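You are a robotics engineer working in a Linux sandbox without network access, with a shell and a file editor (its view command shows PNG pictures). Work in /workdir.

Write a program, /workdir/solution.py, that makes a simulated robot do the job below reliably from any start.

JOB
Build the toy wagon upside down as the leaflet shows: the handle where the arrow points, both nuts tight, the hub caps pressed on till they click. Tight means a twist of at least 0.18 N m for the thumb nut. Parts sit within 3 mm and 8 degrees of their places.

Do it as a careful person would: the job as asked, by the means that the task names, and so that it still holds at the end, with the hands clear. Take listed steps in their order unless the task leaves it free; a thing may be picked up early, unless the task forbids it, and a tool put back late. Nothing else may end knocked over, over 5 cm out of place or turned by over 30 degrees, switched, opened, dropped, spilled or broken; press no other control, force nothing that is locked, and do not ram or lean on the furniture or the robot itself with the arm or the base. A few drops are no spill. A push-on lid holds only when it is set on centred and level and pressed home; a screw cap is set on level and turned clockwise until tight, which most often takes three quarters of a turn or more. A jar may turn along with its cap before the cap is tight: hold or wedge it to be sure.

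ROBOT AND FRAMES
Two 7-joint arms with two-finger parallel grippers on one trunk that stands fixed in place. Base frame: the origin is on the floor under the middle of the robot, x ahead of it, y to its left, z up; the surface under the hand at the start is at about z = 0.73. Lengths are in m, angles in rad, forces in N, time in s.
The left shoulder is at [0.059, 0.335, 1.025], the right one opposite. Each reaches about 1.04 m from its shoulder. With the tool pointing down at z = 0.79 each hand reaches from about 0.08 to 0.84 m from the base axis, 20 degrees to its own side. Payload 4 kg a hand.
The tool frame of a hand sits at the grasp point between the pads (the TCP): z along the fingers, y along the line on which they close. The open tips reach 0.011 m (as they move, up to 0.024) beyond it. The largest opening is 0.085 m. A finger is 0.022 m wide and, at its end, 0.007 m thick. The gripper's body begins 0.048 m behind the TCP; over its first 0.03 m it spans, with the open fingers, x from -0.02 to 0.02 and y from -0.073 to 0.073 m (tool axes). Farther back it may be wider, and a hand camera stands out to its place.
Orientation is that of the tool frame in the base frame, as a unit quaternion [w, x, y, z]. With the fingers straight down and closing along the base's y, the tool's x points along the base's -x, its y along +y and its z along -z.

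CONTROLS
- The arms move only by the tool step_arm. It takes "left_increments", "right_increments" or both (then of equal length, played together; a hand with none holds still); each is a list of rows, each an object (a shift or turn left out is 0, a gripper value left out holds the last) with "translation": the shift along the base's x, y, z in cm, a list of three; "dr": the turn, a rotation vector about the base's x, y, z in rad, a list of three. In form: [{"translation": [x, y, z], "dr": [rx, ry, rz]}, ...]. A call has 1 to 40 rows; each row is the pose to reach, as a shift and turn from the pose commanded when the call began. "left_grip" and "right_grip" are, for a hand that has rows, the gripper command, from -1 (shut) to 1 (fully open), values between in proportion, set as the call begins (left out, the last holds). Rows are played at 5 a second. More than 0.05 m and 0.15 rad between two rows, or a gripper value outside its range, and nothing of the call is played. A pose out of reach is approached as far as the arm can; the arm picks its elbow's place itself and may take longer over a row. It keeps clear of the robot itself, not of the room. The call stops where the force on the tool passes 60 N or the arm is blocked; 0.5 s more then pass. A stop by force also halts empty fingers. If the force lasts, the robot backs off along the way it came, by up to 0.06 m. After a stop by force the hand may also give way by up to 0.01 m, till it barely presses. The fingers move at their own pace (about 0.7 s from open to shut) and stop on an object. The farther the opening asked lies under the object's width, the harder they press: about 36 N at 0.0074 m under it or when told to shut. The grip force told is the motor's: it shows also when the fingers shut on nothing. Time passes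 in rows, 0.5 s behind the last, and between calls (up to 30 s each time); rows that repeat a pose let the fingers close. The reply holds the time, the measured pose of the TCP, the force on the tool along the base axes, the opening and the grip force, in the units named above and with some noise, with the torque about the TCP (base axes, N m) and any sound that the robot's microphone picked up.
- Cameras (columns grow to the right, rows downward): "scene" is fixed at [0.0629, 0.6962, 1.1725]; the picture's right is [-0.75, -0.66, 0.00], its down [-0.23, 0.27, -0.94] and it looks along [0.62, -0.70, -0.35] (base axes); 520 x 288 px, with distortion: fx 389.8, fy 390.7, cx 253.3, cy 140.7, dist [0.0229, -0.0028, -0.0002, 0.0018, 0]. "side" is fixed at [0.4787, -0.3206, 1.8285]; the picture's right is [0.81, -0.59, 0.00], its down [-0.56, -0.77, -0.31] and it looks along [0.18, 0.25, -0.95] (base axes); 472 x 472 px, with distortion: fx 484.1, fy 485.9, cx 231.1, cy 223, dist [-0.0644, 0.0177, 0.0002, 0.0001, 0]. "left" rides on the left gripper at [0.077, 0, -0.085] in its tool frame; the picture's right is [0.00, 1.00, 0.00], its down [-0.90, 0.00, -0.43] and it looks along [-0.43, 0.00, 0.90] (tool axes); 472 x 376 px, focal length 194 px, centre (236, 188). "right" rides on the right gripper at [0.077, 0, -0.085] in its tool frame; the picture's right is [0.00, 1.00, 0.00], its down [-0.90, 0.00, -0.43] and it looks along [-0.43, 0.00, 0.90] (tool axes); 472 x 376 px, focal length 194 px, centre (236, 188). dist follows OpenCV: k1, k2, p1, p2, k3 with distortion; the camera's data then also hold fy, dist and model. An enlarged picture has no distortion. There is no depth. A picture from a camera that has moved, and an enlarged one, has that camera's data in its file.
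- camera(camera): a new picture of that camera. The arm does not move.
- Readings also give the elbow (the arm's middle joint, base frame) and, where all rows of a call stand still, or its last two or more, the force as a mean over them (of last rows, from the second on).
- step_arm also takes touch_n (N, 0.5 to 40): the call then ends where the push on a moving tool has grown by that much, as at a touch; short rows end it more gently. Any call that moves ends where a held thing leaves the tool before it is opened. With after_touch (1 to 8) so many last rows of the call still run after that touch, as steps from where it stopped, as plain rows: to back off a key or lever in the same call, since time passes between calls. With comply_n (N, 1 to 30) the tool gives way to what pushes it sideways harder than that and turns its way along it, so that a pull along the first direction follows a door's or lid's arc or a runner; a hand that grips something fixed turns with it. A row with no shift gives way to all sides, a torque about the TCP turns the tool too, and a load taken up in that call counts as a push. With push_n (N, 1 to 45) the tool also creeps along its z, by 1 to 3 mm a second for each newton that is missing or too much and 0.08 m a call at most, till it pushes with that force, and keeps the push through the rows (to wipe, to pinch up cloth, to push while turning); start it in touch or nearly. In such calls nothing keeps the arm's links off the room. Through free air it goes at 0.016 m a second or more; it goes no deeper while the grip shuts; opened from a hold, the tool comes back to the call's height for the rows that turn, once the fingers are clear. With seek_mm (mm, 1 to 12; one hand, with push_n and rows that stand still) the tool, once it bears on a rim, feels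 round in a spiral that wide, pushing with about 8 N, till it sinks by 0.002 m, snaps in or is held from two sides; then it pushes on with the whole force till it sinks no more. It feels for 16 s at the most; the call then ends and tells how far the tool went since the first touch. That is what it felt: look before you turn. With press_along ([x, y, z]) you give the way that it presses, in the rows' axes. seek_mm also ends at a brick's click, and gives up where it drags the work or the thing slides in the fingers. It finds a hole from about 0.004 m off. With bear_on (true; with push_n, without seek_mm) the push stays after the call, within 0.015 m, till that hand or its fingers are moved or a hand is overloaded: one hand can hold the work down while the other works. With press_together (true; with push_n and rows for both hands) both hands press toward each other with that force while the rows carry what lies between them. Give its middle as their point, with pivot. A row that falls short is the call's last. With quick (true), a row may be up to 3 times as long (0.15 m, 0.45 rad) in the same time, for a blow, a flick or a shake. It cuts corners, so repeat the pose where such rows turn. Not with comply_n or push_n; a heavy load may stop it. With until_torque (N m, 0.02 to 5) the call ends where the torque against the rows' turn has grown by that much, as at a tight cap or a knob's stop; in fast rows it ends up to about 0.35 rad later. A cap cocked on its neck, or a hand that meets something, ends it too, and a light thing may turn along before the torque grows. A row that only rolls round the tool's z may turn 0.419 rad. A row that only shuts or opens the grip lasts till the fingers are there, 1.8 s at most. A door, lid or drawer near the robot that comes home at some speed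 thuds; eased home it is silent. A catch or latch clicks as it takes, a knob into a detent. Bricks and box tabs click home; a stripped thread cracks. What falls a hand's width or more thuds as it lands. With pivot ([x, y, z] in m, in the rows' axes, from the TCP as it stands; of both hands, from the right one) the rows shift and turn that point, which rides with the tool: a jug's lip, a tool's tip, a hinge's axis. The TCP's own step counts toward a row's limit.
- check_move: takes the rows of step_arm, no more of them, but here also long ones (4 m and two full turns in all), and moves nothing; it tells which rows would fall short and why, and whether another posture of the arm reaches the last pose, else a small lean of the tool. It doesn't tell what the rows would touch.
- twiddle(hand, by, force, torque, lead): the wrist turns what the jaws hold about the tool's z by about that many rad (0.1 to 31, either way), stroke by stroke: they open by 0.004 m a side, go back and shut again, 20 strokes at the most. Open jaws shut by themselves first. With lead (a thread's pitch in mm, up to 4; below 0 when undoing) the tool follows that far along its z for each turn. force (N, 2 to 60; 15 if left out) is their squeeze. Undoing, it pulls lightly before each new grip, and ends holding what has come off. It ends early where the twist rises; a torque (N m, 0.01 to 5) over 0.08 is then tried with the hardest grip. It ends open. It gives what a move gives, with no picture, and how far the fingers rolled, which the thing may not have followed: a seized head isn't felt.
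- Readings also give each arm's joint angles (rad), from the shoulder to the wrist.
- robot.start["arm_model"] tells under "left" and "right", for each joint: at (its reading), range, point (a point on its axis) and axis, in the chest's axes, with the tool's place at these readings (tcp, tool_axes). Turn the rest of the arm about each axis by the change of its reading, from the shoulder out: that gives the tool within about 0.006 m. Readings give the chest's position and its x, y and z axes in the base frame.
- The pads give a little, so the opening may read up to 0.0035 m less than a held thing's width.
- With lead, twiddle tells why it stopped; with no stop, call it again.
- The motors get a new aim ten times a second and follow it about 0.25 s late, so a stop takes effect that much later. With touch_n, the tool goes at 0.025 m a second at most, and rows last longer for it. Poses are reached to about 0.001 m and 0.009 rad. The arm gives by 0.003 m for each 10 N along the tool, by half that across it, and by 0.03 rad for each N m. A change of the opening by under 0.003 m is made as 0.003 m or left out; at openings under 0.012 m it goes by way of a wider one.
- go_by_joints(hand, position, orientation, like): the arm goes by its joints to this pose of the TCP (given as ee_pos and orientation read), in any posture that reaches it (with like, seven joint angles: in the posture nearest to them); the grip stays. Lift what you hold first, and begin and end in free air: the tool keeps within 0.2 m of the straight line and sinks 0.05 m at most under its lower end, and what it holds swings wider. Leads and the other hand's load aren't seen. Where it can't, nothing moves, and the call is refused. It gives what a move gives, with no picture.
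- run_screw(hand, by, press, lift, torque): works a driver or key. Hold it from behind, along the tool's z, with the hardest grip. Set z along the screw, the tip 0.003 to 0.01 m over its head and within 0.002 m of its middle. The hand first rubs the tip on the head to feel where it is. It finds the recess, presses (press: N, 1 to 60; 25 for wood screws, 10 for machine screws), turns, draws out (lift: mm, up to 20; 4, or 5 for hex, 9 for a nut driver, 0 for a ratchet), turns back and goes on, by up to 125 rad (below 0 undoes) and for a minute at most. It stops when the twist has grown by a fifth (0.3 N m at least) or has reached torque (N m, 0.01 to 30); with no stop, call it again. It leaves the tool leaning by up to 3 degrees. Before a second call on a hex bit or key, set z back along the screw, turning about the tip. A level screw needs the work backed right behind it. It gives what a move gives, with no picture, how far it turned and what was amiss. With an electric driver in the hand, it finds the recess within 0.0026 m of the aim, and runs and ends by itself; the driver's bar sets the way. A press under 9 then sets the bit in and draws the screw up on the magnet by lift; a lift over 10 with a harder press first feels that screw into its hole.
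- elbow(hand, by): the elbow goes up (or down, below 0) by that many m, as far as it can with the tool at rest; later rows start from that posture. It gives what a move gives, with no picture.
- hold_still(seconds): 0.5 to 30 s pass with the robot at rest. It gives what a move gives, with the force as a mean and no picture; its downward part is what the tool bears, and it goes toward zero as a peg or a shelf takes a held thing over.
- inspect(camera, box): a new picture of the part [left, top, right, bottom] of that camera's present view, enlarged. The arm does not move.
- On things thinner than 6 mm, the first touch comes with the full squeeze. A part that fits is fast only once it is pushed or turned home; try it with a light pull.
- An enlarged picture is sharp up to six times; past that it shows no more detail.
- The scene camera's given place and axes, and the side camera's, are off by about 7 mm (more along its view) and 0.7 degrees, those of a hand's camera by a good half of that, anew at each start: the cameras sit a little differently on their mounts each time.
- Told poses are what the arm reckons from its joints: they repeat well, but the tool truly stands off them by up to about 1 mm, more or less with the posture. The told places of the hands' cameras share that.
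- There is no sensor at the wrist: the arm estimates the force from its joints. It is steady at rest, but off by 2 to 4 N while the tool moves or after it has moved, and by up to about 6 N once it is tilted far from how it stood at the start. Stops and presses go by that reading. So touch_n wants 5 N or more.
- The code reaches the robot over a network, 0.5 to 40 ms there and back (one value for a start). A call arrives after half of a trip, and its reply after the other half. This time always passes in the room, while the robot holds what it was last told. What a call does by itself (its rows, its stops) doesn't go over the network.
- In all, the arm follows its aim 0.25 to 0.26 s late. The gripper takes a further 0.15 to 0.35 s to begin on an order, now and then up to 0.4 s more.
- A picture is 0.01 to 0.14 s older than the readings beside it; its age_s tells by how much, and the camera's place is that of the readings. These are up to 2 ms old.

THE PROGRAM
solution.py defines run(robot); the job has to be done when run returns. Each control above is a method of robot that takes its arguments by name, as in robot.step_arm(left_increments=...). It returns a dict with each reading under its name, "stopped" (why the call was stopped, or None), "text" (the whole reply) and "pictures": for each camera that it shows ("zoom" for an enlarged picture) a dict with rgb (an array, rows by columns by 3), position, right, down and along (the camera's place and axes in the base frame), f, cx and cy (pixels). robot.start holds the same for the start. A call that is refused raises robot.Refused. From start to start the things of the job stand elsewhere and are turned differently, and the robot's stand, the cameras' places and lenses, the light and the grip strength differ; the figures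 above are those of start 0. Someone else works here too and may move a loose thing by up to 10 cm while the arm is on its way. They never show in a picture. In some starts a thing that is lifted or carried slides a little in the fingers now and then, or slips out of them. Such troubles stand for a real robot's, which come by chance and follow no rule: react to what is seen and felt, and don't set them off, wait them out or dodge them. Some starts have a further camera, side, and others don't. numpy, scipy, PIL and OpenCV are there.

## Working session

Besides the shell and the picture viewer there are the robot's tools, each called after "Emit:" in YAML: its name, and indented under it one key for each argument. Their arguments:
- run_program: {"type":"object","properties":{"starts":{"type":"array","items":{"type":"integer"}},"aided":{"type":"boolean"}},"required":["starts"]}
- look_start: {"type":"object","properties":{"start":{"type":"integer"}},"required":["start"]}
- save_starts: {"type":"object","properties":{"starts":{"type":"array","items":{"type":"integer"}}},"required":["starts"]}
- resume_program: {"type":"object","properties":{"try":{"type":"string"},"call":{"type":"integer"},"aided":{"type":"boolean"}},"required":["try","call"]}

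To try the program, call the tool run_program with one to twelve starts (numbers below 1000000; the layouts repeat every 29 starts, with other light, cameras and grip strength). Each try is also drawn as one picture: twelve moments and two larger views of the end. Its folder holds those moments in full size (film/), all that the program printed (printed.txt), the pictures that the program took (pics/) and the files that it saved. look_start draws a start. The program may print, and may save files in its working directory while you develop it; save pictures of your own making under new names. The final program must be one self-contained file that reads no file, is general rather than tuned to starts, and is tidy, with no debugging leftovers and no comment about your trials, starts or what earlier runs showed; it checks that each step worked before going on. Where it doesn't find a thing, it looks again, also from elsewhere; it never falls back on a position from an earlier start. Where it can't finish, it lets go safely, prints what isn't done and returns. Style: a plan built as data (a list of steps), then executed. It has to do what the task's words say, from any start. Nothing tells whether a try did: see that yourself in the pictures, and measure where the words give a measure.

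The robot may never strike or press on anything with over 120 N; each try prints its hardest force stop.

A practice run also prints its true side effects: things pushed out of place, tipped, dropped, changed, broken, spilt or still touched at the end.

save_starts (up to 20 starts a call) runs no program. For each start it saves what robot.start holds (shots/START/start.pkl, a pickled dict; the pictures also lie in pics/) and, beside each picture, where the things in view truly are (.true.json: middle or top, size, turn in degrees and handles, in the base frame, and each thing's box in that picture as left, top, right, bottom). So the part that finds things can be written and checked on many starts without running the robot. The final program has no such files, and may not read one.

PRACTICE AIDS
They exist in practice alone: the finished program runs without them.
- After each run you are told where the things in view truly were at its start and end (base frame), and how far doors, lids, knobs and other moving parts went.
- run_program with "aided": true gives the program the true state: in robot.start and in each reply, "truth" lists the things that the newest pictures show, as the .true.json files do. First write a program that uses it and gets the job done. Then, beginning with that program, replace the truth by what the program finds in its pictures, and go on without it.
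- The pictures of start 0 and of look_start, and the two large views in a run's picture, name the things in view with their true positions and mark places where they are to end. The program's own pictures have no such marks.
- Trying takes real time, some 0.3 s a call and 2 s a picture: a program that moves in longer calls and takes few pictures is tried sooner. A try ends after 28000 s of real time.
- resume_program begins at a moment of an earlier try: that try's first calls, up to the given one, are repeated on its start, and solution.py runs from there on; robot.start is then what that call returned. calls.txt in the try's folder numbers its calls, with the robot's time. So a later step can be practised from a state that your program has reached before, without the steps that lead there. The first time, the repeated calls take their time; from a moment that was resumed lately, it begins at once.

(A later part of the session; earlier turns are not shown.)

Emit:
run_program:
  starts: [172,173,174,175,176,177,178,179,180,181,182,183]

```text
start 172: the program ran to its end; ended at 1358 s after 632 calls; force stops 0; side effects: none; picture: runs/035_start172/film.png
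truly, at the start (base frame, m): wagon bed middle [0.683, -0.018, 0.778], turned -106.0 degrees; axle beam middle [0.544, 0.239, 0.747], turned -76.0 degrees; wagon wheel middle [0.729, 0.27, 0.764], turned -166.0 degrees; wagon wheel middle [0.745, 0.206, 0.764], turned -166.0 degrees; thick washer middle [0.825, -0.207, 0.74], turned -98.0 degrees; axle beam middle [0.542, -0.213, 0.747], turned -69.0 degrees; wagon wheel middle [0.734, -0.202, 0.764], turned -7.0 degrees; wagon wheel middle [0.726, -0.268, 0.764], turned -7.0 degrees; thick washer middle [0.818, -0.256, 0.74], turned -98.0 degrees; wagon handle middle [0.837, 0.239, 0.736], turned -4.0 degrees; hub cap middle [0.533, 0.095, 0.739], turned -88.0 degrees; hub cap middle [0.608, 0.172, 0.739], turned -64.0 degrees; thumb nut middle [0.779, -0.377, 0.737], turned -106.0 degrees; hub cap middle [0.653, -0.178, 0.739], turned -106.0 degrees; hub cap middle [0.655, -0.273, 0.739], turned -75.0 degrees; thumb nut middle [0.581, -0.374, 0.737], turned -105.0 degrees
truly, at the end (base frame, m): wagon bed middle [0.606, -0.02, 0.778], turned -94.0 degrees; axle beam middle [0.676, -0.026, 0.787], turned -94.0 degrees; wagon wheel middle [0.681, 0.047, 0.787], turned -4.0 degrees; wagon wheel middle [0.542, 0.057, 0.787], turned 176.0 degrees; thick washer middle [0.537, -0.015, 0.802], turned -87.0 degrees; axle beam middle [0.536, -0.016, 0.787], turned -94.0 degrees; wagon wheel middle [0.531, -0.088, 0.787], turned -4.0 degrees; wagon wheel middle [0.671, -0.099, 0.787], turned -4.0 degrees; thick washer middle [0.675, -0.025, 0.814], turned -63.0 degrees; wagon handle middle [0.746, -0.036, 0.806], turned -98.0 degrees; hub cap middle [0.682, 0.067, 0.788], turned 176.0 degrees; hub cap middle [0.543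, 0.077, 0.788], turned 176.0 degrees; thumb nut middle [0.676, -0.026, 0.823], turned -85.0 degrees; hub cap middle [0.529, -0.108, 0.788], turned -4.0 degrees; hub cap middle [0.67, -0.119, 0.788], turned 176.0 degrees; thumb nut middle [0.536, -0.015, 0.811], turned -37.0 degrees
The wagon is built.

start 173: the program ran to its end; ended at 1355 s after 639 calls; force stops 0; side effects: none; picture: runs/035_start173/film.png
truly, at the start (base frame, m): wagon bed middle [0.711, -0.019, 0.778], turned -83.0 degrees; axle beam middle [0.54, 0.279, 0.747], turned -81.0 degrees; wagon wheel middle [0.712, 0.26, 0.764], turned -164.0 degrees; wagon wheel middle [0.73, 0.197, 0.764], turned -164.0 degrees; thick washer middle [0.83, -0.232, 0.74], turned -100.0 degrees; axle beam middle [0.579, -0.207, 0.747], turned -76.0 degrees; wagon wheel middle [0.702, -0.164, 0.764], turned 7.0 degrees; wagon wheel middle [0.711, -0.23, 0.764], turned 7.0 degrees; thick washer middle [0.821, -0.281, 0.74], turned -100.0 degrees; wagon handle middle [0.825, 0.268, 0.736], turned -3.0 degrees; hub cap middle [0.594, 0.161, 0.739], turned -67.0 degrees; hub cap middle [0.643, 0.192, 0.739], turned -89.0 degrees; thumb nut middle [0.722, -0.312, 0.737], turned -79.0 degrees; hub cap middle [0.637, -0.211, 0.739], turned -91.0 degrees; hub cap middle [0.517, -0.258, 0.739], turned -97.0 degrees; thumb nut middle [0.624, -0.388, 0.737], turned -122.0 degrees
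truly, at the end (base frame, m): wagon bed middle [0.604, -0.007, 0.778], turned -86.0 degrees; axle beam middle [0.534, -0.012, 0.787], turned -86.0 degrees; wagon wheel middle [0.669, 0.072, 0.787], turned 4.0 degrees; wagon wheel middle [0.528, 0.061, 0.787], turned -176.0 degrees; thick washer middle [0.534, -0.012, 0.802], turned -60.0 degrees; axle beam middle [0.674, -0.001, 0.787], turned -86.0 degrees; wagon wheel middle [0.539, -0.085, 0.787], turned -176.0 degrees; wagon wheel middle [0.679, -0.074, 0.787], turned 3.0 degrees; thick washer middle [0.673, -0.001, 0.814], turned -56.0 degrees; wagon handle middle [0.745, -0.001, 0.806], turned -90.0 degrees; hub cap middle [0.527, 0.081, 0.788], turned -176.0 degrees; hub cap middle [0.667, 0.091, 0.788], turned -175.0 degrees; thumb nut middle [0.534, -0.012, 0.811], turned -3.0 degrees; hub cap middle [0.541, -0.105, 0.788], turned 4.0 degrees; hub cap middle [0.68, -0.094, 0.788], turned 4.0 degrees; thumb nut middle [0.674, -0.002, 0.823], turned -112.0 degrees
Trouble with the rear beam: the beam is not where it was seen.
Trouble with the front handle: the handle slipped out of the fingers.
The wagon is built.

start 174: the program ran to its end; ended at 1280 s after 585 calls; force stops 0; side effects: none; picture: runs/035_start174/film.png
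truly, at the start (base frame, m): wagon bed middle [0.712, 0.03, 0.778], turned -98.0 degrees; axle beam middle [0.579, 0.273, 0.747], turned -93.0 degrees; wagon wheel middle [0.725, 0.305, 0.764], turned -176.0 degrees; wagon wheel middle [0.73, 0.239, 0.764], turned -176.0 degrees; thick washer middle [0.867, -0.223, 0.74], turned -106.0 degrees; axle beam middle [0.548, -0.301, 0.747], turned -125.0 degrees; wagon wheel middle [0.745, -0.219, 0.764], turned 2.0 degrees; wagon wheel middle [0.747, -0.285, 0.764], turned 2.0 degrees; thick washer middle [0.853, -0.271, 0.74], turned -106.0 degrees; wagon handle middle [0.896, 0.155, 0.736], turned 7.0 degrees; hub cap middle [0.626, 0.137, 0.739], turned -115.0 degrees; hub cap middle [0.769, 0.148, 0.739], turned -78.0 degrees; thumb nut middle [0.567, -0.391, 0.737], turned -92.0 degrees; hub cap middle [0.568, -0.16, 0.739], turned -115.0 degrees; hub cap middle [0.635, -0.304, 0.739], turned -84.0 degrees; thumb nut middle [0.688, -0.372, 0.737], turned -127.0 degrees
truly, at the end (base frame, m): wagon bed middle [0.607, -0.012, 0.778], turned -86.0 degrees; axle beam middle [0.537, -0.017, 0.787], turned -86.0 degrees; wagon wheel middle [0.672, 0.065, 0.787], turned 4.0 degrees; wagon wheel middle [0.532, 0.056, 0.787], turned -176.0 degrees; thick washer middle [0.537, -0.017, 0.802], turned -68.0 degrees; axle beam middle [0.677, -0.008, 0.787], turned -86.0 degrees; wagon wheel middle [0.543, -0.09, 0.787], turned -176.0 degrees; wagon wheel middle [0.683, -0.081, 0.787], turned 4.0 degrees; thick washer middle [0.676, -0.007, 0.814], turned -64.0 degrees; wagon handle middle [0.748, -0.008, 0.806], turned -90.0 degrees; hub cap middle [0.531, 0.076, 0.788], turned 4.0 degrees; hub cap middle [0.67, 0.085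, 0.788], turned -176.0 degrees; thumb nut middle [0.537, -0.016, 0.811], turned -20.0 degrees; hub cap middle [0.544, -0.109, 0.788], turned 4.0 degrees; hub cap middle [0.684, -0.101, 0.788], turned -176.0 degrees; thumb nut middle [0.677, -0.007, 0.823], turned -116.0 degrees
The wagon is built.

start 175: the program ran to its end; ended at 1374 s after 643 calls; force stops 0; side effects: none; picture: runs/035_start175/film.png
truly, at the start (base frame, m): wagon bed middle [0.685, 0.045, 0.778], turned -86.0 degrees; axle beam middle [0.548, 0.21, 0.747], turned -91.0 degrees; wagon wheel middle [0.713, 0.33, 0.764], turned 173.0 degrees; wagon wheel middle [0.704, 0.265, 0.764], turned 173.0 degrees; thick washer middle [0.808, -0.214, 0.74], turned -82.0 degrees; axle beam middle [0.597, -0.187, 0.747], turned -85.0 degrees; wagon wheel middle [0.741, -0.141, 0.764], turned -3.0 degrees; wagon wheel middle [0.738, -0.207, 0.764], turned -3.0 degrees; thick washer middle [0.815, -0.264, 0.74], turned -82.0 degrees; wagon handle middle [0.817, 0.253, 0.736], turned 7.0 degrees; hub cap middle [0.628, 0.15, 0.739], turned -115.0 degrees; hub cap middle [0.718, 0.191, 0.739], turned -110.0 degrees; thumb nut middle [0.612, -0.369, 0.737], turned -84.0 degrees; hub cap middle [0.553, -0.07, 0.739], turned -56.0 degrees; hub cap middle [0.647, -0.23, 0.739], turned -56.0 degrees; thumb nut middle [0.704, -0.306, 0.737], turned -55.0 degrees
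truly, at the end (base frame, m): wagon bed middle [0.601, -0.003, 0.778], turned -86.0 degrees; axle beam middle [0.671, 0.002, 0.787], turned -85.0 degrees; wagon wheel middle [0.665, 0.075, 0.787], turned -175.0 degrees; wagon wheel middle [0.527, 0.065, 0.787], turned -176.0 degrees; thick washer middle [0.671, 0.003, 0.814], turned -68.0 degrees; axle beam middle [0.532, -0.008, 0.787], turned -86.0 degrees; wagon wheel middle [0.677, -0.071, 0.787], turned 4.0 degrees; wagon wheel middle [0.537, -0.081, 0.787], turned -176.0 degrees; thick washer middle [0.532, -0.008, 0.802], turned 46.0 degrees; wagon handle middle [0.742, 0.009, 0.806], turned -85.0 degrees; hub cap middle [0.526, 0.085, 0.788], turned 4.0 degrees; hub cap middle [0.664, 0.095, 0.788], turned 5.0 degrees; thumb nut middle [0.671, 0.002, 0.823], turned -70.0 degrees; hub cap middle [0.539, -0.101, 0.788], turned -176.0 degrees; hub cap middle [0.679, -0.09, 0.788], turned -175.0 degrees; thumb nut middle [0.532, -0.008, 0.811], turned 22.0 degrees
Trouble with the rear beam: the beam is not where it was seen.
The wagon is built.

start 176: the program ran to its end; ended at 1397 s after 638 calls; force stops 0; side effects: none; picture: runs/035_start176/film.png
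truly, at the start (base frame, m): wagon bed middle [0.677, 0.001, 0.778], turned -83.0 degrees; axle beam middle [0.586, 0.297, 0.747], turned -97.0 degrees; wagon wheel middle [0.713, 0.29, 0.764], turned -178.0 degrees; wagon wheel middle [0.716, 0.224, 0.764], turned -178.0 degrees; thick washer middle [0.836, -0.135, 0.74], turned -88.0 degrees; axle beam middle [0.551, -0.224, 0.747], turned -90.0 degrees; wagon wheel middle [0.741, -0.207, 0.764], turned 4.0 degrees; wagon wheel middle [0.746, -0.273, 0.764], turned 4.0 degrees; thick washer middle [0.838, -0.185, 0.74], turned -88.0 degrees; wagon handle middle [0.8, 0.207, 0.736], turned 3.0 degrees; hub cap middle [0.556, 0.149, 0.739], turned -127.0 degrees; hub cap middle [0.53, 0.282, 0.739], turned -115.0 degrees; thumb nut middle [0.632, -0.328, 0.737], turned -97.0 degrees; hub cap middle [0.731, -0.127, 0.739], turned -91.0 degrees; hub cap middle [0.663, -0.192, 0.739], turned -53.0 degrees; thumb nut middle [0.819, -0.315, 0.737], turned -57.0 degrees
truly, at the end (base frame, m): wagon bed middle [0.605, -0.013, 0.778], turned -88.0 degrees; axle beam middle [0.675, -0.01, 0.787], turned -88.0 degrees; wagon wheel middle [0.672, 0.063, 0.787], turned 2.0 degrees; wagon wheel middle [0.532, 0.058, 0.787], turned -178.0 degrees; thick washer middle [0.535, -0.015, 0.802], turned -61.0 degrees; axle beam middle [0.535, -0.015, 0.787], turned -88.0 degrees; wagon wheel middle [0.538, -0.088, 0.787], turned -178.0 degrees; wagon wheel middle [0.678, -0.083, 0.787], turned 3.0 degrees; thick washer middle [0.674, -0.01, 0.814], turned -58.0 degrees; wagon handle middle [0.746, -0.013, 0.806], turned -92.0 degrees; hub cap middle [0.531, 0.078, 0.788], turned 2.0 degrees; hub cap middle [0.671, 0.083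, 0.788], turned 2.0 degrees; thumb nut middle [0.535, -0.015, 0.811], turned -23.0 degrees; hub cap middle [0.679, -0.103, 0.788], turned 2.0 degrees; hub cap middle [0.539, -0.108, 0.788], turned -178.0 degrees; thumb nut middle [0.675, -0.01, 0.823], turned -7.0 degrees
The wagon is built.

start 177: the program ran to its end; ended at 1565 s after 736 calls; force stops 0; side effects: none; picture: runs/035_start177/film.png
truly, at the start (base frame, m): wagon bed middle [0.675, -0.025, 0.778], turned -78.0 degrees; axle beam middle [0.522, 0.243, 0.747], turned -98.0 degrees; wagon wheel middle [0.706, 0.256, 0.764], turned -161.0 degrees; wagon wheel middle [0.727, 0.193, 0.764], turned -161.0 degrees; thick washer middle [0.846, -0.208, 0.74], turned -101.0 degrees; axle beam middle [0.546, -0.293, 0.747], turned -86.0 degrees; wagon wheel middle [0.74, -0.181, 0.764], turned -3.0 degrees; wagon wheel middle [0.737, -0.247, 0.764], turned -3.0 degrees; thick washer middle [0.836, -0.257, 0.74], turned -101.0 degrees; wagon handle middle [0.824, 0.281, 0.736], turned -3.0 degrees; hub cap middle [0.594, 0.089, 0.739], turned -52.0 degrees; hub cap middle [0.573, 0.232, 0.739], turned -64.0 degrees; thumb nut middle [0.596, -0.382, 0.737], turned -113.0 degrees; hub cap middle [0.623, -0.206, 0.739], turned -72.0 degrees; hub cap middle [0.564, -0.16, 0.739], turned -120.0 degrees; thumb nut middle [0.808, -0.327, 0.737], turned -72.0 degrees
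truly, at the end (base frame, m): wagon bed middle [0.603, -0.028, 0.778], turned -87.0 degrees; axle beam middle [0.533, -0.032, 0.787], turned -87.0 degrees; wagon wheel middle [0.669, 0.049, 0.787], turned -177.0 degrees; wagon wheel middle [0.529, 0.041, 0.787], turned -177.0 degrees; thick washer middle [0.533, -0.032, 0.802], turned -60.0 degrees; axle beam middle [0.673, -0.024, 0.787], turned -87.0 degrees; wagon wheel middle [0.536, -0.105, 0.787], turned -177.0 degrees; wagon wheel middle [0.677, -0.097, 0.787], turned 3.0 degrees; thick washer middle [0.672, -0.024, 0.814], turned -56.0 degrees; wagon handle middle [0.744, -0.021, 0.806], turned -88.0 degrees; hub cap middle [0.528, 0.061, 0.788], turned -177.0 degrees; hub cap middle [0.668, 0.068, 0.788], turned -177.0 degrees; thumb nut middle [0.533, -0.032, 0.811], turned -39.0 degrees; hub cap middle [0.678, -0.117, 0.788], turned -177.0 degrees; hub cap middle [0.537, -0.125, 0.788], turned 3.0 degrees; thumb nut middle [0.672, -0.024, 0.823], turned 43.0 degrees
Trouble with the front nut: the nut slipped out of the fingers.
Trouble with the front nut: the nut lies otherwise than it seemed.
Trouble with the front nut: the fingers did not close on the nut.
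Trouble with the front nut: the nut slipped out of the fingers.
The wagon is built.

start 178: the program ran to its end; ended at 1496 s after 698 calls; force stops 0; side effects: none; picture: runs/035_start178/film.png
truly, at the start (base frame, m): wagon bed middle [0.68, -0.023, 0.778], turned -127.0 degrees; axle beam middle [0.526, 0.283, 0.747], turned -89.0 degrees; wagon wheel middle [0.744, 0.224, 0.764], turned 166.0 degrees; wagon wheel middle [0.728, 0.16, 0.764], turned 166.0 degrees; thick washer middle [0.84, -0.247, 0.74], turned -85.0 degrees; axle beam middle [0.516, -0.26, 0.747], turned -84.0 degrees; wagon wheel middle [0.706, -0.209, 0.764], turned 8.0 degrees; wagon wheel middle [0.715, -0.275, 0.764], turned 8.0 degrees; thick washer middle [0.844, -0.297, 0.74], turned -85.0 degrees; wagon handle middle [0.829, 0.196, 0.736], turned 1.0 degrees; hub cap middle [0.652, 0.209, 0.739], turned -95.0 degrees; hub cap middle [0.638, 0.311, 0.739], turned -94.0 degrees; thumb nut middle [0.655, -0.397, 0.737], turned -104.0 degrees; hub cap middle [0.624, -0.178, 0.739], turned -56.0 degrees; hub cap middle [0.645, -0.292, 0.739], turned -109.0 degrees; thumb nut middle [0.781, -0.325, 0.737], turned -74.0 degrees
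truly, at the end (base frame, m): wagon bed middle [0.604, -0.013, 0.778], turned -93.0 degrees; axle beam middle [0.674, -0.017, 0.787], turned -93.0 degrees; wagon wheel middle [0.677, 0.056, 0.787], turned 177.0 degrees; wagon wheel middle [0.539, 0.065, 0.787], turned 176.0 degrees; thick washer middle [0.534, -0.008, 0.802], turned -47.0 degrees; axle beam middle [0.534, -0.008, 0.787], turned -94.0 degrees; wagon wheel middle [0.53, -0.081, 0.787], turned -4.0 degrees; wagon wheel middle [0.67, -0.09, 0.787], turned -3.0 degrees; thick washer middle [0.673, -0.016, 0.814], turned -62.0 degrees; wagon handle middle [0.744, -0.026, 0.806], turned -97.0 degrees; hub cap middle [0.669, -0.11, 0.788], turned -3.0 degrees; hub cap middle [0.54, 0.085, 0.788], turned -4.0 degrees; thumb nut middle [0.534, -0.008, 0.811], turned -34.0 degrees; hub cap middle [0.528, -0.101, 0.788], turned 177.0 degrees; hub cap middle [0.678, 0.076, 0.788], turned -3.0 degrees; thumb nut middle [0.674, -0.017, 0.823], turned -5.0 degrees
Trouble with the rear left cap: the cap slipped out of the fingers.
The wagon is built.

start 179: the program ran to its end; ended at 1404 s after 649 calls; force stops 0; side effects: none; picture: runs/035_start179/film.png
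truly, at the start (base frame, m): wagon bed middle [0.671, 0.016, 0.778], turned -124.0 degrees; axle beam middle [0.542, 0.237, 0.747], turned -100.0 degrees; wagon wheel middle [0.739, 0.251, 0.764], turned 164.0 degrees; wagon wheel middle [0.72, 0.188, 0.764], turned 164.0 degrees; thick washer middle [0.932, -0.169, 0.74], turned -105.0 degrees; axle beam middle [0.573, -0.307, 0.747], turned -108.0 degrees; wagon wheel middle [0.736, -0.19, 0.764], turned 1.0 degrees; wagon wheel middle [0.737, -0.256, 0.764], turned 1.0 degrees; thick washer middle [0.919, -0.217, 0.74], turned -105.0 degrees; wagon handle middle [0.897, 0.232, 0.736], turned -3.0 degrees; hub cap middle [0.654, 0.186, 0.739], turned -89.0 degrees; hub cap middle [0.598, 0.225, 0.739], turned -122.0 degrees; thumb nut middle [0.643, -0.359, 0.737], turned -76.0 degrees; hub cap middle [0.741, -0.128, 0.739], turned -89.0 degrees; hub cap middle [0.59, -0.162, 0.739], turned -89.0 degrees; thumb nut middle [0.791, -0.339, 0.737], turned -120.0 degrees
truly, at the end (base frame, m): wagon bed middle [0.602, -0.025, 0.778], turned -95.0 degrees; axle beam middle [0.533, -0.018, 0.787], turned -95.0 degrees; wagon wheel middle [0.678, 0.042, 0.787], turned -4.0 degrees; wagon wheel middle [0.54, 0.054, 0.787], turned 174.0 degrees; thick washer middle [0.533, -0.018, 0.802], turned -29.0 degrees; axle beam middle [0.672, -0.031, 0.787], turned -95.0 degrees; wagon wheel middle [0.526, -0.091, 0.787], turned 175.0 degrees; wagon wheel middle [0.666, -0.104, 0.787], turned -5.0 degrees; thick washer middle [0.672, -0.031, 0.814], turned -67.0 degrees; wagon handle middle [0.743, -0.036, 0.806], turned -94.0 degrees; hub cap middle [0.542, 0.074, 0.788], turned 175.0 degrees; hub cap middle [0.68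, 0.062, 0.788], turned -5.0 degrees; thumb nut middle [0.533, -0.018, 0.811], turned -13.0 degrees; hub cap middle [0.665, -0.124, 0.788], turned 176.0 degrees; hub cap middle [0.524, -0.111, 0.788], turned -5.0 degrees; thumb nut middle [0.672, -0.031, 0.823], turned -100.0 degrees
Trouble with the front nut: the nut is not where it was seen.
The wagon is built.

start 180: the program ran to its end; ended at 1372 s after 621 calls; force stops 0; side effects: none; picture: runs/035_start180/film.png
truly, at the start (base frame, m): wagon bed middle [0.647, -0.034, 0.778], turned -87.0 degrees; axle beam middle [0.53, 0.186, 0.747], turned -76.0 degrees; wagon wheel middle [0.707, 0.235, 0.764], turned 176.0 degrees; wagon wheel middle [0.703, 0.169, 0.764], turned 176.0 degrees; thick washer middle [0.822, -0.168, 0.74], turned -97.0 degrees; axle beam middle [0.553, -0.265, 0.747], turned -103.0 degrees; wagon wheel middle [0.724, -0.218, 0.764], turned 18.0 degrees; wagon wheel middle [0.745, -0.281, 0.764], turned 18.0 degrees; thick washer middle [0.816, -0.218, 0.74], turned -97.0 degrees; wagon handle middle [0.8, 0.16, 0.736], turned 4.0 degrees; hub cap middle [0.604, 0.089, 0.739], turned -85.0 degrees; hub cap middle [0.756, 0.306, 0.739], turned -78.0 degrees; thumb nut middle [0.608, -0.367, 0.737], turned -104.0 degrees; hub cap middle [0.682, -0.15, 0.739], turned -104.0 degrees; hub cap middle [0.523, -0.149, 0.739], turned -60.0 degrees; thumb nut middle [0.674, -0.401, 0.737], turned -58.0 degrees
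truly, at the end (base frame, m): wagon bed middle [0.607, -0.014, 0.778], turned -89.0 degrees; axle beam middle [0.537, -0.015, 0.787], turned -89.0 degrees; wagon wheel middle [0.675, 0.06, 0.787], turned 1.0 degrees; wagon wheel middle [0.536, 0.058, 0.787], turned 1.0 degrees; thick washer middle [0.537, -0.016, 0.802], turned -62.0 degrees; axle beam middle [0.677, -0.013, 0.787], turned -89.0 degrees; wagon wheel middle [0.538, -0.088, 0.787], turned -179.0 degrees; wagon wheel middle [0.679, -0.086, 0.787], turned 1.0 degrees; thick washer middle [0.676, -0.012, 0.814], turned -118.0 degrees; wagon handle middle [0.748, -0.017, 0.806], turned -93.0 degrees; hub cap middle [0.535, 0.078, 0.788], turned -179.0 degrees; hub cap middle [0.675, 0.08, 0.788], turned 1.0 degrees; thumb nut middle [0.537, -0.015, 0.811], turned -31.0 degrees; hub cap middle [0.679, -0.106, 0.788], turned 1.0 degrees; hub cap middle [0.538, -0.108, 0.788], turned -179.0 degrees; thumb nut middle [0.677, -0.013, 0.823], turned -43.0 degrees
The wagon is built.

start 181: the program ran to its end; ended at 1497 s after 715 calls; force stops 0; side effects: none; picture: runs/035_start181/film.png
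truly, at the start (base frame, m): wagon bed middle [0.644, 0.032, 0.778], turned -115.0 degrees; axle beam middle [0.567, 0.226, 0.747], turned -114.0 degrees; wagon wheel middle [0.723, 0.249, 0.764], turned -167.0 degrees; wagon wheel middle [0.737, 0.185, 0.764], turned -167.0 degrees; thick washer middle [0.805, -0.158, 0.74], turned -81.0 degrees; axle beam middle [0.587, -0.175, 0.747], turned -89.0 degrees; wagon wheel middle [0.729, -0.129, 0.764], turned -16.0 degrees; wagon wheel middle [0.71, -0.193, 0.764], turned -16.0 degrees; thick washer middle [0.813, -0.207, 0.74], turned -81.0 degrees; wagon handle middle [0.848, 0.102, 0.736], turned 3.0 degrees; hub cap middle [0.634, 0.222, 0.739], turned -80.0 degrees; hub cap middle [0.634, 0.267, 0.739], turned -114.0 degrees; thumb nut middle [0.603, -0.323, 0.737], turned -92.0 degrees; hub cap middle [0.648, -0.12, 0.739], turned -83.0 degrees; hub cap middle [0.655, -0.283, 0.739], turned -93.0 degrees; thumb nut middle [0.706, -0.266, 0.737], turned -94.0 degrees
truly, at the end (base frame, m): wagon bed middle [0.605, -0.031, 0.778], turned -96.0 degrees; axle beam middle [0.535, -0.024, 0.787], turned -96.0 degrees; wagon wheel middle [0.682, 0.034, 0.787], turned -6.0 degrees; wagon wheel middle [0.543, 0.048, 0.787], turned 174.0 degrees; thick washer middle [0.674, -0.037, 0.814], turned -77.0 degrees; axle beam middle [0.674, -0.039, 0.787], turned -96.0 degrees; wagon wheel middle [0.667, -0.111, 0.787], turned -5.0 degrees; wagon wheel middle [0.528, -0.097, 0.787], turned 174.0 degrees; thick washer middle [0.536, -0.024, 0.802], turned 57.0 degrees; wagon handle middle [0.746, -0.044, 0.806], turned -95.0 degrees; hub cap middle [0.544, 0.068, 0.788], turned 174.0 degrees; hub cap middle [0.684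, 0.054, 0.788], turned -6.0 degrees; thumb nut middle [0.675, -0.038, 0.823], turned -86.0 degrees; hub cap middle [0.526, -0.117, 0.788], turned -6.0 degrees; hub cap middle [0.665, -0.131, 0.788], turned -6.0 degrees; thumb nut middle [0.535, -0.024, 0.811], turned -48.0 degrees
Trouble with the front handle: the handle slipped out of the fingers.
Trouble with the rear left wheel: the wheel slipped out of the fingers.
The wagon is built.

start 182: the program ran to its end; ended at 1445 s after 653 calls; force stops 0; side effects: none; picture: runs/035_start182/film.png
truly, at the start (base frame, m): wagon bed middle [0.645, -0.02, 0.778], turned -96.0 degrees; axle beam middle [0.584, 0.152, 0.747], turned -112.0 degrees; wagon wheel middle [0.731, 0.24, 0.764], turned -177.0 degrees; wagon wheel middle [0.735, 0.174, 0.764], turned -177.0 degrees; thick washer middle [0.865, -0.196, 0.74], turned -71.0 degrees; axle beam middle [0.561, -0.243, 0.747], turned -93.0 degrees; wagon wheel middle [0.742, -0.227, 0.764], turned -31.0 degrees; wagon wheel middle [0.708, -0.284, 0.764], turned -31.0 degrees; thick washer middle [0.881, -0.243, 0.74], turned -71.0 degrees; wagon handle middle [0.861, 0.111, 0.736], turned 13.0 degrees; hub cap middle [0.763, 0.101, 0.739], turned -114.0 degrees; hub cap middle [0.576, 0.297, 0.739], turned -115.0 degrees; thumb nut middle [0.613, -0.367, 0.737], turned -121.0 degrees; hub cap middle [0.713, -0.159, 0.739], turned -95.0 degrees; hub cap middle [0.629, -0.24, 0.739], turned -58.0 degrees; thumb nut middle [0.709, -0.39, 0.737], turned -82.0 degrees
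truly, at the end (base frame, m): wagon bed middle [0.604, -0.006, 0.778], turned -95.0 degrees; axle beam middle [0.534, 0.0, 0.787], turned -95.0 degrees; wagon wheel middle [0.679, 0.06, 0.787], turned 175.0 degrees; wagon wheel middle [0.541, 0.073, 0.787], turned 175.0 degrees; thick washer middle [0.534, 0.0, 0.802], turned 58.0 degrees; axle beam middle [0.673, -0.013, 0.787], turned -95.0 degrees; wagon wheel middle [0.527, -0.073, 0.787], turned 175.0 degrees; wagon wheel middle [0.667, -0.086, 0.787], turned -5.0 degrees; thick washer middle [0.673, -0.012, 0.814], turned 49.0 degrees; wagon handle middle [0.744, -0.019, 0.806], turned -96.0 degrees; hub cap middle [0.543, 0.092, 0.788], turned -5.0 degrees; hub cap middle [0.681, 0.08, 0.788], turned -5.0 degrees; thumb nut middle [0.673, -0.012, 0.823], turned -92.0 degrees; hub cap middle [0.665, -0.105, 0.788], turned -175.0 degrees; hub cap middle [0.526, -0.093, 0.788], turned 175.0 degrees; thumb nut middle [0.534, 0.001, 0.811], turned -6.0 degrees
Trouble with the rear nut: the nut slipped out of the fingers.
The wagon is built.

start 183: the program ran to its end; ended at 1334 s after 608 calls; force stops 0; side effects: none; picture: runs/035_start183/film.png
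truly, at the start (base frame, m): wagon bed middle [0.643, 0.004, 0.778], turned -91.0 degrees; axle beam middle [0.595, 0.241, 0.747], turned -82.0 degrees; wagon wheel middle [0.713, 0.274, 0.764], turned -174.0 degrees; wagon wheel middle [0.72, 0.208, 0.764], turned -174.0 degrees; thick washer middle [0.827, -0.076, 0.74], turned -124.0 degrees; axle beam middle [0.535, -0.249, 0.747], turned -97.0 degrees; wagon wheel middle [0.733, -0.195, 0.764], turned 3.0 degrees; wagon wheel middle [0.736, -0.261, 0.764], turned 3.0 degrees; thick washer middle [0.799, -0.117, 0.74], turned -124.0 degrees; wagon handle middle [0.832, 0.272, 0.736], turned 20.0 degrees; hub cap middle [0.71, 0.105, 0.739], turned -121.0 degrees; hub cap middle [0.656, 0.138, 0.739], turned -108.0 degrees; thumb nut middle [0.594, -0.254, 0.737], turned -58.0 degrees; hub cap middle [0.597, -0.154, 0.739], turned -68.0 degrees; hub cap middle [0.609, -0.308, 0.739], turned -84.0 degrees; thumb nut middle [0.608, -0.396, 0.737], turned -115.0 degrees
truly, at the end (base frame, m): wagon bed middle [0.603, -0.016, 0.778], turned -91.0 degrees; axle beam middle [0.674, -0.017, 0.787], turned -91.0 degrees; wagon wheel middle [0.674, 0.056, 0.787], turned 179.0 degrees; wagon wheel middle [0.534, 0.058, 0.787], turned 179.0 degrees; thick washer middle [0.673, -0.016, 0.814], turned -128.0 degrees; axle beam middle [0.534, -0.015, 0.787], turned -91.0 degrees; wagon wheel middle [0.533, -0.088, 0.787], turned 179.0 degrees; wagon wheel middle [0.673, -0.09, 0.787], turned 0.0 degrees; thick washer middle [0.534, -0.015, 0.802], turned -101.0 degrees; wagon handle middle [0.745, -0.017, 0.806], turned -90.0 degrees; hub cap middle [0.674, 0.076, 0.788], turned -1.0 degrees; hub cap middle [0.534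, 0.078, 0.788], turned -1.0 degrees; thumb nut middle [0.533, -0.015, 0.811], turned 4.0 degrees; hub cap middle [0.533, -0.108, 0.788], turned 179.0 degrees; hub cap middle [0.673, -0.11, 0.788], turned 180.0 degrees; thumb nut middle [0.673, -0.017, 0.823], turned -104.0 degrees
The wagon is built.
```

```bash
cd /workdir && cp solution.py solution_035.bak && rm -rf dev_bak_035 && cp -r dev dev_bak_035 && ls runs/035_start172 && cat runs/035_start172/printed.txt | cut -c1-400; cat dev/harness.py; ls runs | tr '\n' ' '; df -h /workdir | tail -1
```

```text
calls.txt
film
film.png
pics
printed.txt
solution.py
The wagon is built.


# ================================================================ development harness
import pickle, time, traceback, sys, os
np.set_printoptions(precision=1, suppress=True, linewidth=220)
_H = dict(calls=0, fits=[], t0=time.time(), truth={}, checkpoints=[], surveys=[], cell=None, cpu0=time.process_time())
def note(*a):
    with open('out.txt', 'a') as f: f.write(' '.join(str(x) for x in a) + '\n')
def mmv(v): return np.round(np.asarray(v) * 1000, 1)
def swivel(r, h):
    w, x, y, z = r[h + '_orientation']; P = Pose(r[h + '_ee_pos'], Rotation.from_quat([x, y, z, w]).as_matrix()); S = vec(.059, .335 * SIDES[h], 1.025)
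    u = unit(P.p - WRIST * P.z - S); e = np.array(r[h + '_elbow']) - S; out = unit(np.cross(Z, u)); up = np.cross(u, out); q = r[h + '_joint angles']
    _H.setdefault('joints', []).append((_H['calls'], h, q, P.p, P.R))
    return 'sw %.1f q %.1f %.1f %.1f' % (np.arctan2(e @ out * SIDES[h], e @ up), *q[4:])
class Spy:
    def __init__(s, r): s._r = r; s.start = r.start; s.Refused = r.Refused
    def __getattr__(s, name):
        def f(**k):
            _H['calls'] += 1; _H.setdefault('wall0', time.strftime('%H:%M:%S'))
            t1 = time.time(); r = getattr(s._r, name)(**k); t1 = time.time() - t1
            if r.get('truth') is not None: _H['last_truth'] = r['truth']
            if 'left_ee_pos' in r:
                hs = [h for h in SIDES if h + '_increments' in k or k.get('hand') == h] or list(SIDES)
                extra = {a: b for a, b in r.items() if a not in STD and 'allow' not in a and 'mean' not in a and 'still press' not in a and not a.startswith('stopped')}
                opts = {a: (np.round(b, 2) if isinstance(b, (float, list)) else b) for a, b in k.items() if 'incr' not in a and a not in ('hand', 'position', 'orientation', 'like', 'touch_n')}
                fr = sys._getframe(1); names = []
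                while fr and len(names) < 6: names.append(fr.f_code.co_name); fr = fr.f_back
                who = next((n for n in names if n not in ('call', 'play', 'move', 'creep', 'grip', 'wrapped')), '')
                for h in hs:
                    note(f"  #{_H['calls']} {r['time']:.0f}s {who} {name if name != 'step_arm' else len(k[h + '_increments'])} {h[0]}", mmv(r[h + '_ee_pos']), 'F', np.array(r[h + '_ft_force']),
                         'Tz %.2f' % r[h + '_ft_torque'][2] if name == 'twiddle' or 'push_n' in k or 'until_torque' in k else '', swivel(r, h), 'w %.1f/%.0f' % (1000 * r[h + '_grip_width'], r[h + '_gripper_force']), opts or '', str(r['stopped'] or '').replace('the force on the tool changed by as much as was asked; the commanded pose now lies on the row\'s line, as far along as the tool got', 'TOUCH').replace('stopped in row', 'row'), extra or '', 'REAL %.0f' % t1 if t1 > 8 else '')
            return r
        return f
STD = {'time', 'text', 'stopped', 'pictures', 'truth', 'chest position', 'chest axes'} | {f'{h}_{k}' for h in SIDES for k in ('ee_pos', 'orientation', 'ft_force', 'ft_torque', 'grip_width', 'gripper_force', 'joint angles', 'elbow')}
def pack(view):
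    return dict(jpg=cv2.imencode('.png', np.clip(view.rgb, 0, 255).round().astype('u1'))[1], f=view.f, centre=view.centre, told=(view.told.p, view.told.R), camera=(view.camera.p, view.camera.R),
                screens=[(b.low, b.high, b.pose.p, b.pose.R) for b in view.screens])
_fit_shape = fit_shape
def fit_shape(views, shape, prior, spread, reach=4 * MM):
    fit = _fit_shape(views, shape, prior, spread, reach)
    fr = sys._getframe(1); names = []
    while fr and len(names) < 6: names.append(fr.f_code.co_name); fr = fr.f_back
    if 'identify' in names or 'examine' in names:
        _H['last_fits'] = _H.get('last_fits', []) + [(views, fit)]
        return fit
    who = next((n for n in names if n not in ('close_look', 'grasp', 'sight', 'wrapped')), '')
    _H['fits'].append(dict(view=pack(views[0]), shape=shape.__name__, prior=(prior.p, prior.R), pose=(fit.pose.p, fit.pose.R), spread=spread, reach=reach, support=fit.support, who=who, call=_H['calls'], truth=_H.get('last_truth')))
    note(f"  fit{len(_H['fits']) - 1} {who} {shape.__name__} sup {fit.support:.2f} n {fit.count} at", mmv(fit.pose.p), 'd', mmv(fit.pose.p - prior.p), 'dr', np.degrees(rotvec(fit.pose.R @ prior.R.T)))
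    return fit
def traced(name, show=lambda *a, **k: ''):
    fn = globals()[name]
    def wrapped(*a, **k):
        note(f"{name} {show(*a, **k)} [#{_H['calls']} cpu {time.process_time() - _H['cpu0']:.0f} real {time.time() - _H['t0']:.0f}]")
        try: return fn(*a, **k)
        except Trouble as e:
            if not getattr(e, 'noted', 0): note('TROUBLE', name, e); e.noted = 1
            raise
    globals()[name] = wrapped
def show_transfer(cell, t):
    a = lambda p: np.round(t.arm.attitude(p * t.hold.tool), 2).tolist()
    return f"{t.arm.name} {t.thing.kind.name} {mmv(t.pose.p)} {a(t.pose)} -> {mmv(t.target.p)} {a(t.target)} score {t.score:.2f}"
def checkpoint(cell, step):
    _H['cell'] = cell
    _H['checkpoints'].append(dict(call=_H['calls'], step=str(step), mounts=[a.mount.tolist() for a in cell.arms], gains=[a.gain.tolist() for a in cell.arms], cal=[a.calibrated for a in cell.arms],
                                  bed=[*cell.bed.p.tolist(), cell.bed.yaw], fitted=[PLAN.index(s) for s in cell.fitted], fixtures=[(t.kind.name, t.pose.p.tolist(), t.pose.yaw) for t in cell.things if t.kind not in HOLDS]))
    return step
_examine = examine
def examine(cell, step):
    _H['last_fits'] = []; r = _examine(cell, step); views, fit = max(_H['last_fits'], key=lambda e: e[1].support); place = cell.bed * step.slot
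    _H.setdefault('exams', []).append(dict(views=[pack(v) for v in views], step=PLAN.index(step), on=step in cell.fitted, bed=(cell.bed.p, cell.bed.R), pose=(fit.pose.p, fit.pose.R), support=fit.support, truth=_H.get('last_truth')))
    note(f"  exam{len(_H['exams']) - 1} {step} on={step in cell.fitted} sup {fit.support:.2f} n {fit.count} off", mmv(place.local(fit.pose.p)), np.degrees(rotvec(place.R.T @ fit.pose.R)))
    return r
def truth_things(T):
    out = []
    for t in T:
        c, yaw, n = np.array(t['centre']), np.radians(t['yaw']), t['name']
        foot = vec(c[0], c[1], t['foot_top_z'][0])
        if n == 'wagon bed': out.append(Thing(BED, upright(foot, wrap(yaw + np.pi / 2))))
        if n == 'axle beam': out.append(Thing(BEAM, upright(foot, yaw)))
        if n == 'wagon handle': out.append(Thing(HANDLE, upright(foot - 0.0717 * level(yaw + np.pi / 2), yaw + np.pi / 2)))
        if n == 'thick washer': out.append(Thing(WASHER, upright(foot)))
        if n == 'thumb nut': out.append(Thing(NUT, upright(foot)))
        if n == 'hub cap': out.append(Thing(CAP, upright(foot)))
        if n == 'wagon wheel':
            z = level(yaw + np.pi / 2)
            out.append(Thing(WHEEL, Pose(c, np.stack([Z, np.cross(z, Z), z], axis=1)) if t['tilt'] > 45 else upright(c)))
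        if n == 'hub cap' and t['tilt'] > 45: out[-1].pose = upright(c)
    return out
def truth_survey(cell):
    found = []
    for arm in cell.arms: cell.park(arm) if cell.bed else None
    for arm in cell.arms:
        left = 56 if arm.side < 0 else 126
        v = arm.look(box=[left, 0, left + 290, 231]); T = _H['last_truth']
        _H['surveys'].append(dict(view=pack(v), arm=arm.name, truth=T, fitted=[PLAN.index(s) for s in cell.fitted], opening=arm.opening, tool=(arm.pose.p, arm.pose.R)))
        if cell.bed:
            f = _fit_shape([v], bed_edges, next(t.pose for t in truth_things(T) if t.kind is BED), ON_TABLE); arm.seen = f.pose.p
        found += [t for t in truth_things(T) if not any(t.kind is o.kind and norm(t.pose.p - o.pose.p) < .003 for o in found)]
    cell.bed = next(t.pose for t in found if t.kind is BED)
    for arm in cell.arms: arm.bias = getattr(arm, 'seen', cell.bed.p) - cell.bed.p
    note('  bias', [mmv(a.bias).tolist() for a in cell.arms], 'tilted', [(t['name'], t['centre'], t['yaw'], t['tilt']) for s in _H['surveys'][-2:] for t in s['truth'] if t['centre'][2] < .77 and t['tilt'] > 3 and not (t['name'] == 'wagon wheel' and t['centre'][2] > .762)])
    note('  truth on wagon', [(t.kind.name, mmv(cell.bed.local(t.pose.p)).tolist()) for t in found if t.kind is not BED and t.pose.p[2] > .765], 'bed', mmv(cell.bed.p), round(np.degrees(cell.bed.yaw)))
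    fixtures = [t for t in cell.things if t.kind not in HOLDS]
    if not fixtures:
        for kind, fix, side in ((WHEEL, RACK, 1), (WHEEL, RACK, -1), (WASHER, STAND, 0)):
            a, b = [t.pose.p for t in found if t.kind is kind and t.pose.p[1] * side >= 0]
            fixtures.append(Thing(fix, upright(vec(*(a + b)[:2] / 2, TABLE), bearing(b - a))))
    cell.things = fixtures + [t for t in found if t.kind is not BED and t.pose.p[2] < .768]
def restore(cell, c):
    for a, m, g, k in zip(cell.arms, c['mounts'], c['gains'], c['cal']): a.mount, a.gain, a.calibrated = np.array(m), np.array(g), k
    cell.bed = upright(c['bed'][:3], c['bed'][3]); cell.fitted = [PLAN[i] for i in c['fitted']]; cell.fast = set(cell.fitted)
    cell.things = [Thing(globals()[n.upper()], upright(p, y)) for n, p, y in c['fixtures']]
_Cell = Cell
def Cell(robot):
    if RESUME:
        robot.start = dict(robot.start); robot.start['pictures'] = {h: robot.camera(camera=h)['pictures'][h] for h in SIDES}
        robot.start.update({k: v for k, v in robot.hold_still(seconds=0.5).items() if k != 'pictures'})
    cell = _H['cell'] = _Cell(robot)
    if RESUME: restore(cell, RESUME)
    return cell
_run = run
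def run(robot):
    if RESUME: _H['calls'] = RESUME['call']
    try: (globals().get('experiment') or _run)(Spy(robot))
    except Exception: note(traceback.format_exc()); print(traceback.format_exc()[-150:])
    finally:
        note('END', _H.get('wall0'), time.strftime('%H:%M:%S'), 'calls', _H['calls'], 'cpu %.0f real %.0f' % (time.process_time() - _H['cpu0'], time.time() - _H['t0']))
        pickle.dump({k: _H[k] for k in ('fits', 'checkpoints', 'surveys', 'joints', 'exams', 'ids') if k in _H}, open('log.pkl', 'wb'))
_identify, _overview, _survey = identify, overview, survey
def identify(cell, seed, kind):
    _H['last_fits'] = []; r = _identify(cell, seed, kind); views, fit = next((e for e in _H['last_fits'] if r and np.array_equal(e[1].pose.R, r.pose.R)), None) or max(_H['last_fits'], key=lambda e: e[1].merit)
    _H.setdefault('ids', []).append(dict(view=pack(views[0]), kind=kind.name, ok=bool(r), pose=(fit.pose.p, fit.pose.R), support=fit.support, count=fit.count, strength=seed.strength, call=_H['calls']))
    if not r or fit.support < .8 or seed.strength == 1: note(f"  id{len(_H['ids']) - 1} {kind.name} {'ok' if r else 'NO'} {seed.arm.name[0]} s {seed.strength:.2f} sup {fit.support:.2f}/{fit.count} at", mmv(fit.pose.p), 'tilt %.2f' % angle_between(fit.pose.z, Z))
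    return r
def overview(arm):
    r = _overview(arm); _H['seen'] = _H.get('seen', []) + (_H.get('last_truth') or [])
    _H['surveys'].append(dict(view=pack(r[0]), arm=arm.name, truth=_H.get('last_truth'), fitted=[PLAN.index(s) for s in arm.cell.fitted], opening=arm.opening, tool=(arm.pose.p, arm.pose.R), mount=arm.mount, call=_H['calls']))
    return r
def survey(cell):
    _H['seen'] = []; n, m = len(_H['surveys']), len(_H.get('ids', []))
    try: _survey(cell)
    finally:
        odd = []
        for t in cell.wagon()[:1] + cell.things:
            c = [o for o in _H['seen'] if o['name'].endswith(t.kind.name)]; tilt = np.degrees(angle_between(t.pose.z, Z))
            mid = t.pose.at((t.kind.cloud.min(0) + t.kind.cloud.max(0)) / 2) if t.kind is HANDLE else t.middle
            if c:
                o = min(c, key=lambda o: norm(vec(*o['centre']) - mid)); d = 1000 * norm((vec(*o['centre']) - mid)[:2])
                if d > 3.5 or abs(tilt - o['tilt']) > 8: odd.append('ODD %s %s err %.0f tilt %.0f/%.0f' % (t.kind.name, mmv(mid), d, tilt, o['tilt']))
            if t.kind in HOLDS and abs(tilt - np.degrees(t.kind.tilts[0])) > 8: odd.append('TILTED %s %s %.0f' % (t.kind.name, mmv(mid), tilt))
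        gone = {l.kind.name: missing(cell, l) for l in LOOKS if missing(cell, l)}
        if cell.bed: note(f"  ov{n} x{(len(_H['surveys']) - n) // 2} ids {len(_H.get('ids', [])) - m} bed", mmv(cell.bed.p[:2]), '%.1f' % np.degrees(cell.bed.yaw), 'bias', mmv(cell.arms[0].bias), 'MISSING %s' % gone if gone and all(a.calibrated for a in cell.arms) else '', *odd,
                          *(['leaflet %s %.2f' % (mmv(t.pose.p[:2]), t.pose.yaw) for t in cell.things if t.kind is LEAFLET] if n == 0 else []))
if TRUTH_SURVEY: survey = truth_survey
traced('pick', show_transfer); traced('fit_part', checkpoint)
for _n in ('calibrate', 'slide_bed', 'set_down', 'line_up', 'survey', 'recover', 'mend', 'review', 'haul'): traced(_n)
if FAST:
    def tighten(cell, arm, step):
        let_go(arm); cell.fast.add(step)
    _is_home = is_home
    def is_home(cell, step, pose): return pose is not None if step.kind is NUT else _is_home(cell, step, pose)
002_start0 003_start0 004_start6 004_start9 005_start11 006_start0 007_start0 008_start0 009_start0 010_start16 011_start16 012_start16 013_start16 014_start16 015_start16 016_start16 017_start16 018_start16 019_start16 020_start16 021_start1 021_start30 022_start31 022_start33 022_start34 022_start37 022_start40 022_start43 022_start47 022_start48 023_start29 023_start32 023_start35 023_start36 023_start39 023_start41 023_start44 023_start46 024_start58 024_start60 024_start61 024_start63 024_start65 024_start68 024_start70 024_start73 025_start58 025_start59 025_start62 025_start63 025_start64 025_start66 025_start67 025_start68 025_start69 025_start70 025_start71 025_start73 026_start102 026_start72 026_start74 026_start75 026_start76 026_start77 026_start87 026_start94 027_start100 027_start88 027_start89 027_start90 027_start91 027_start92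 027_start93 027_start95 027_start96 027_start97 027_start98 027_start99 028_start101 028_start103 028_start104 028_start105 028_start106 028_start116 029_start117 029_start118 029_start119 029_start120 029_start121 029_start122 029_start123 029_start124 029_start125 029_start126 029_start127 029_start128 030_start129 030_start130 030_start131 030_start132 030_start133 030_start134 031_start145 031_start146 031_start147 031_start20 031_start21 031_start22 031_start23 031_start24 031_start25 031_start26 031_start27 031_start28 032_start148 032_start149 032_start150 032_start151 032_start152 032_start153 032_start154 032_start155 032_start156 032_start157 032_start158 032_start159 033_start148 033_start149 033_start150 033_start151 033_start152 033_start153 033_start154 033_start155 033_start156 033_start157 033_start158 033_start159 034_start160 034_start161 034_start162 034_start163 034_start164 034_start165 034_start166 034_start167 034_start168 034_start169 034_start170 034_start171 035_start172 035_start173 035_start174 035_start175 035_start176 035_start177 035_start178 035_start179 035_start180 035_start181 035_start182 035_start183 /dev/vda        252G   16G   66G  20% /
```

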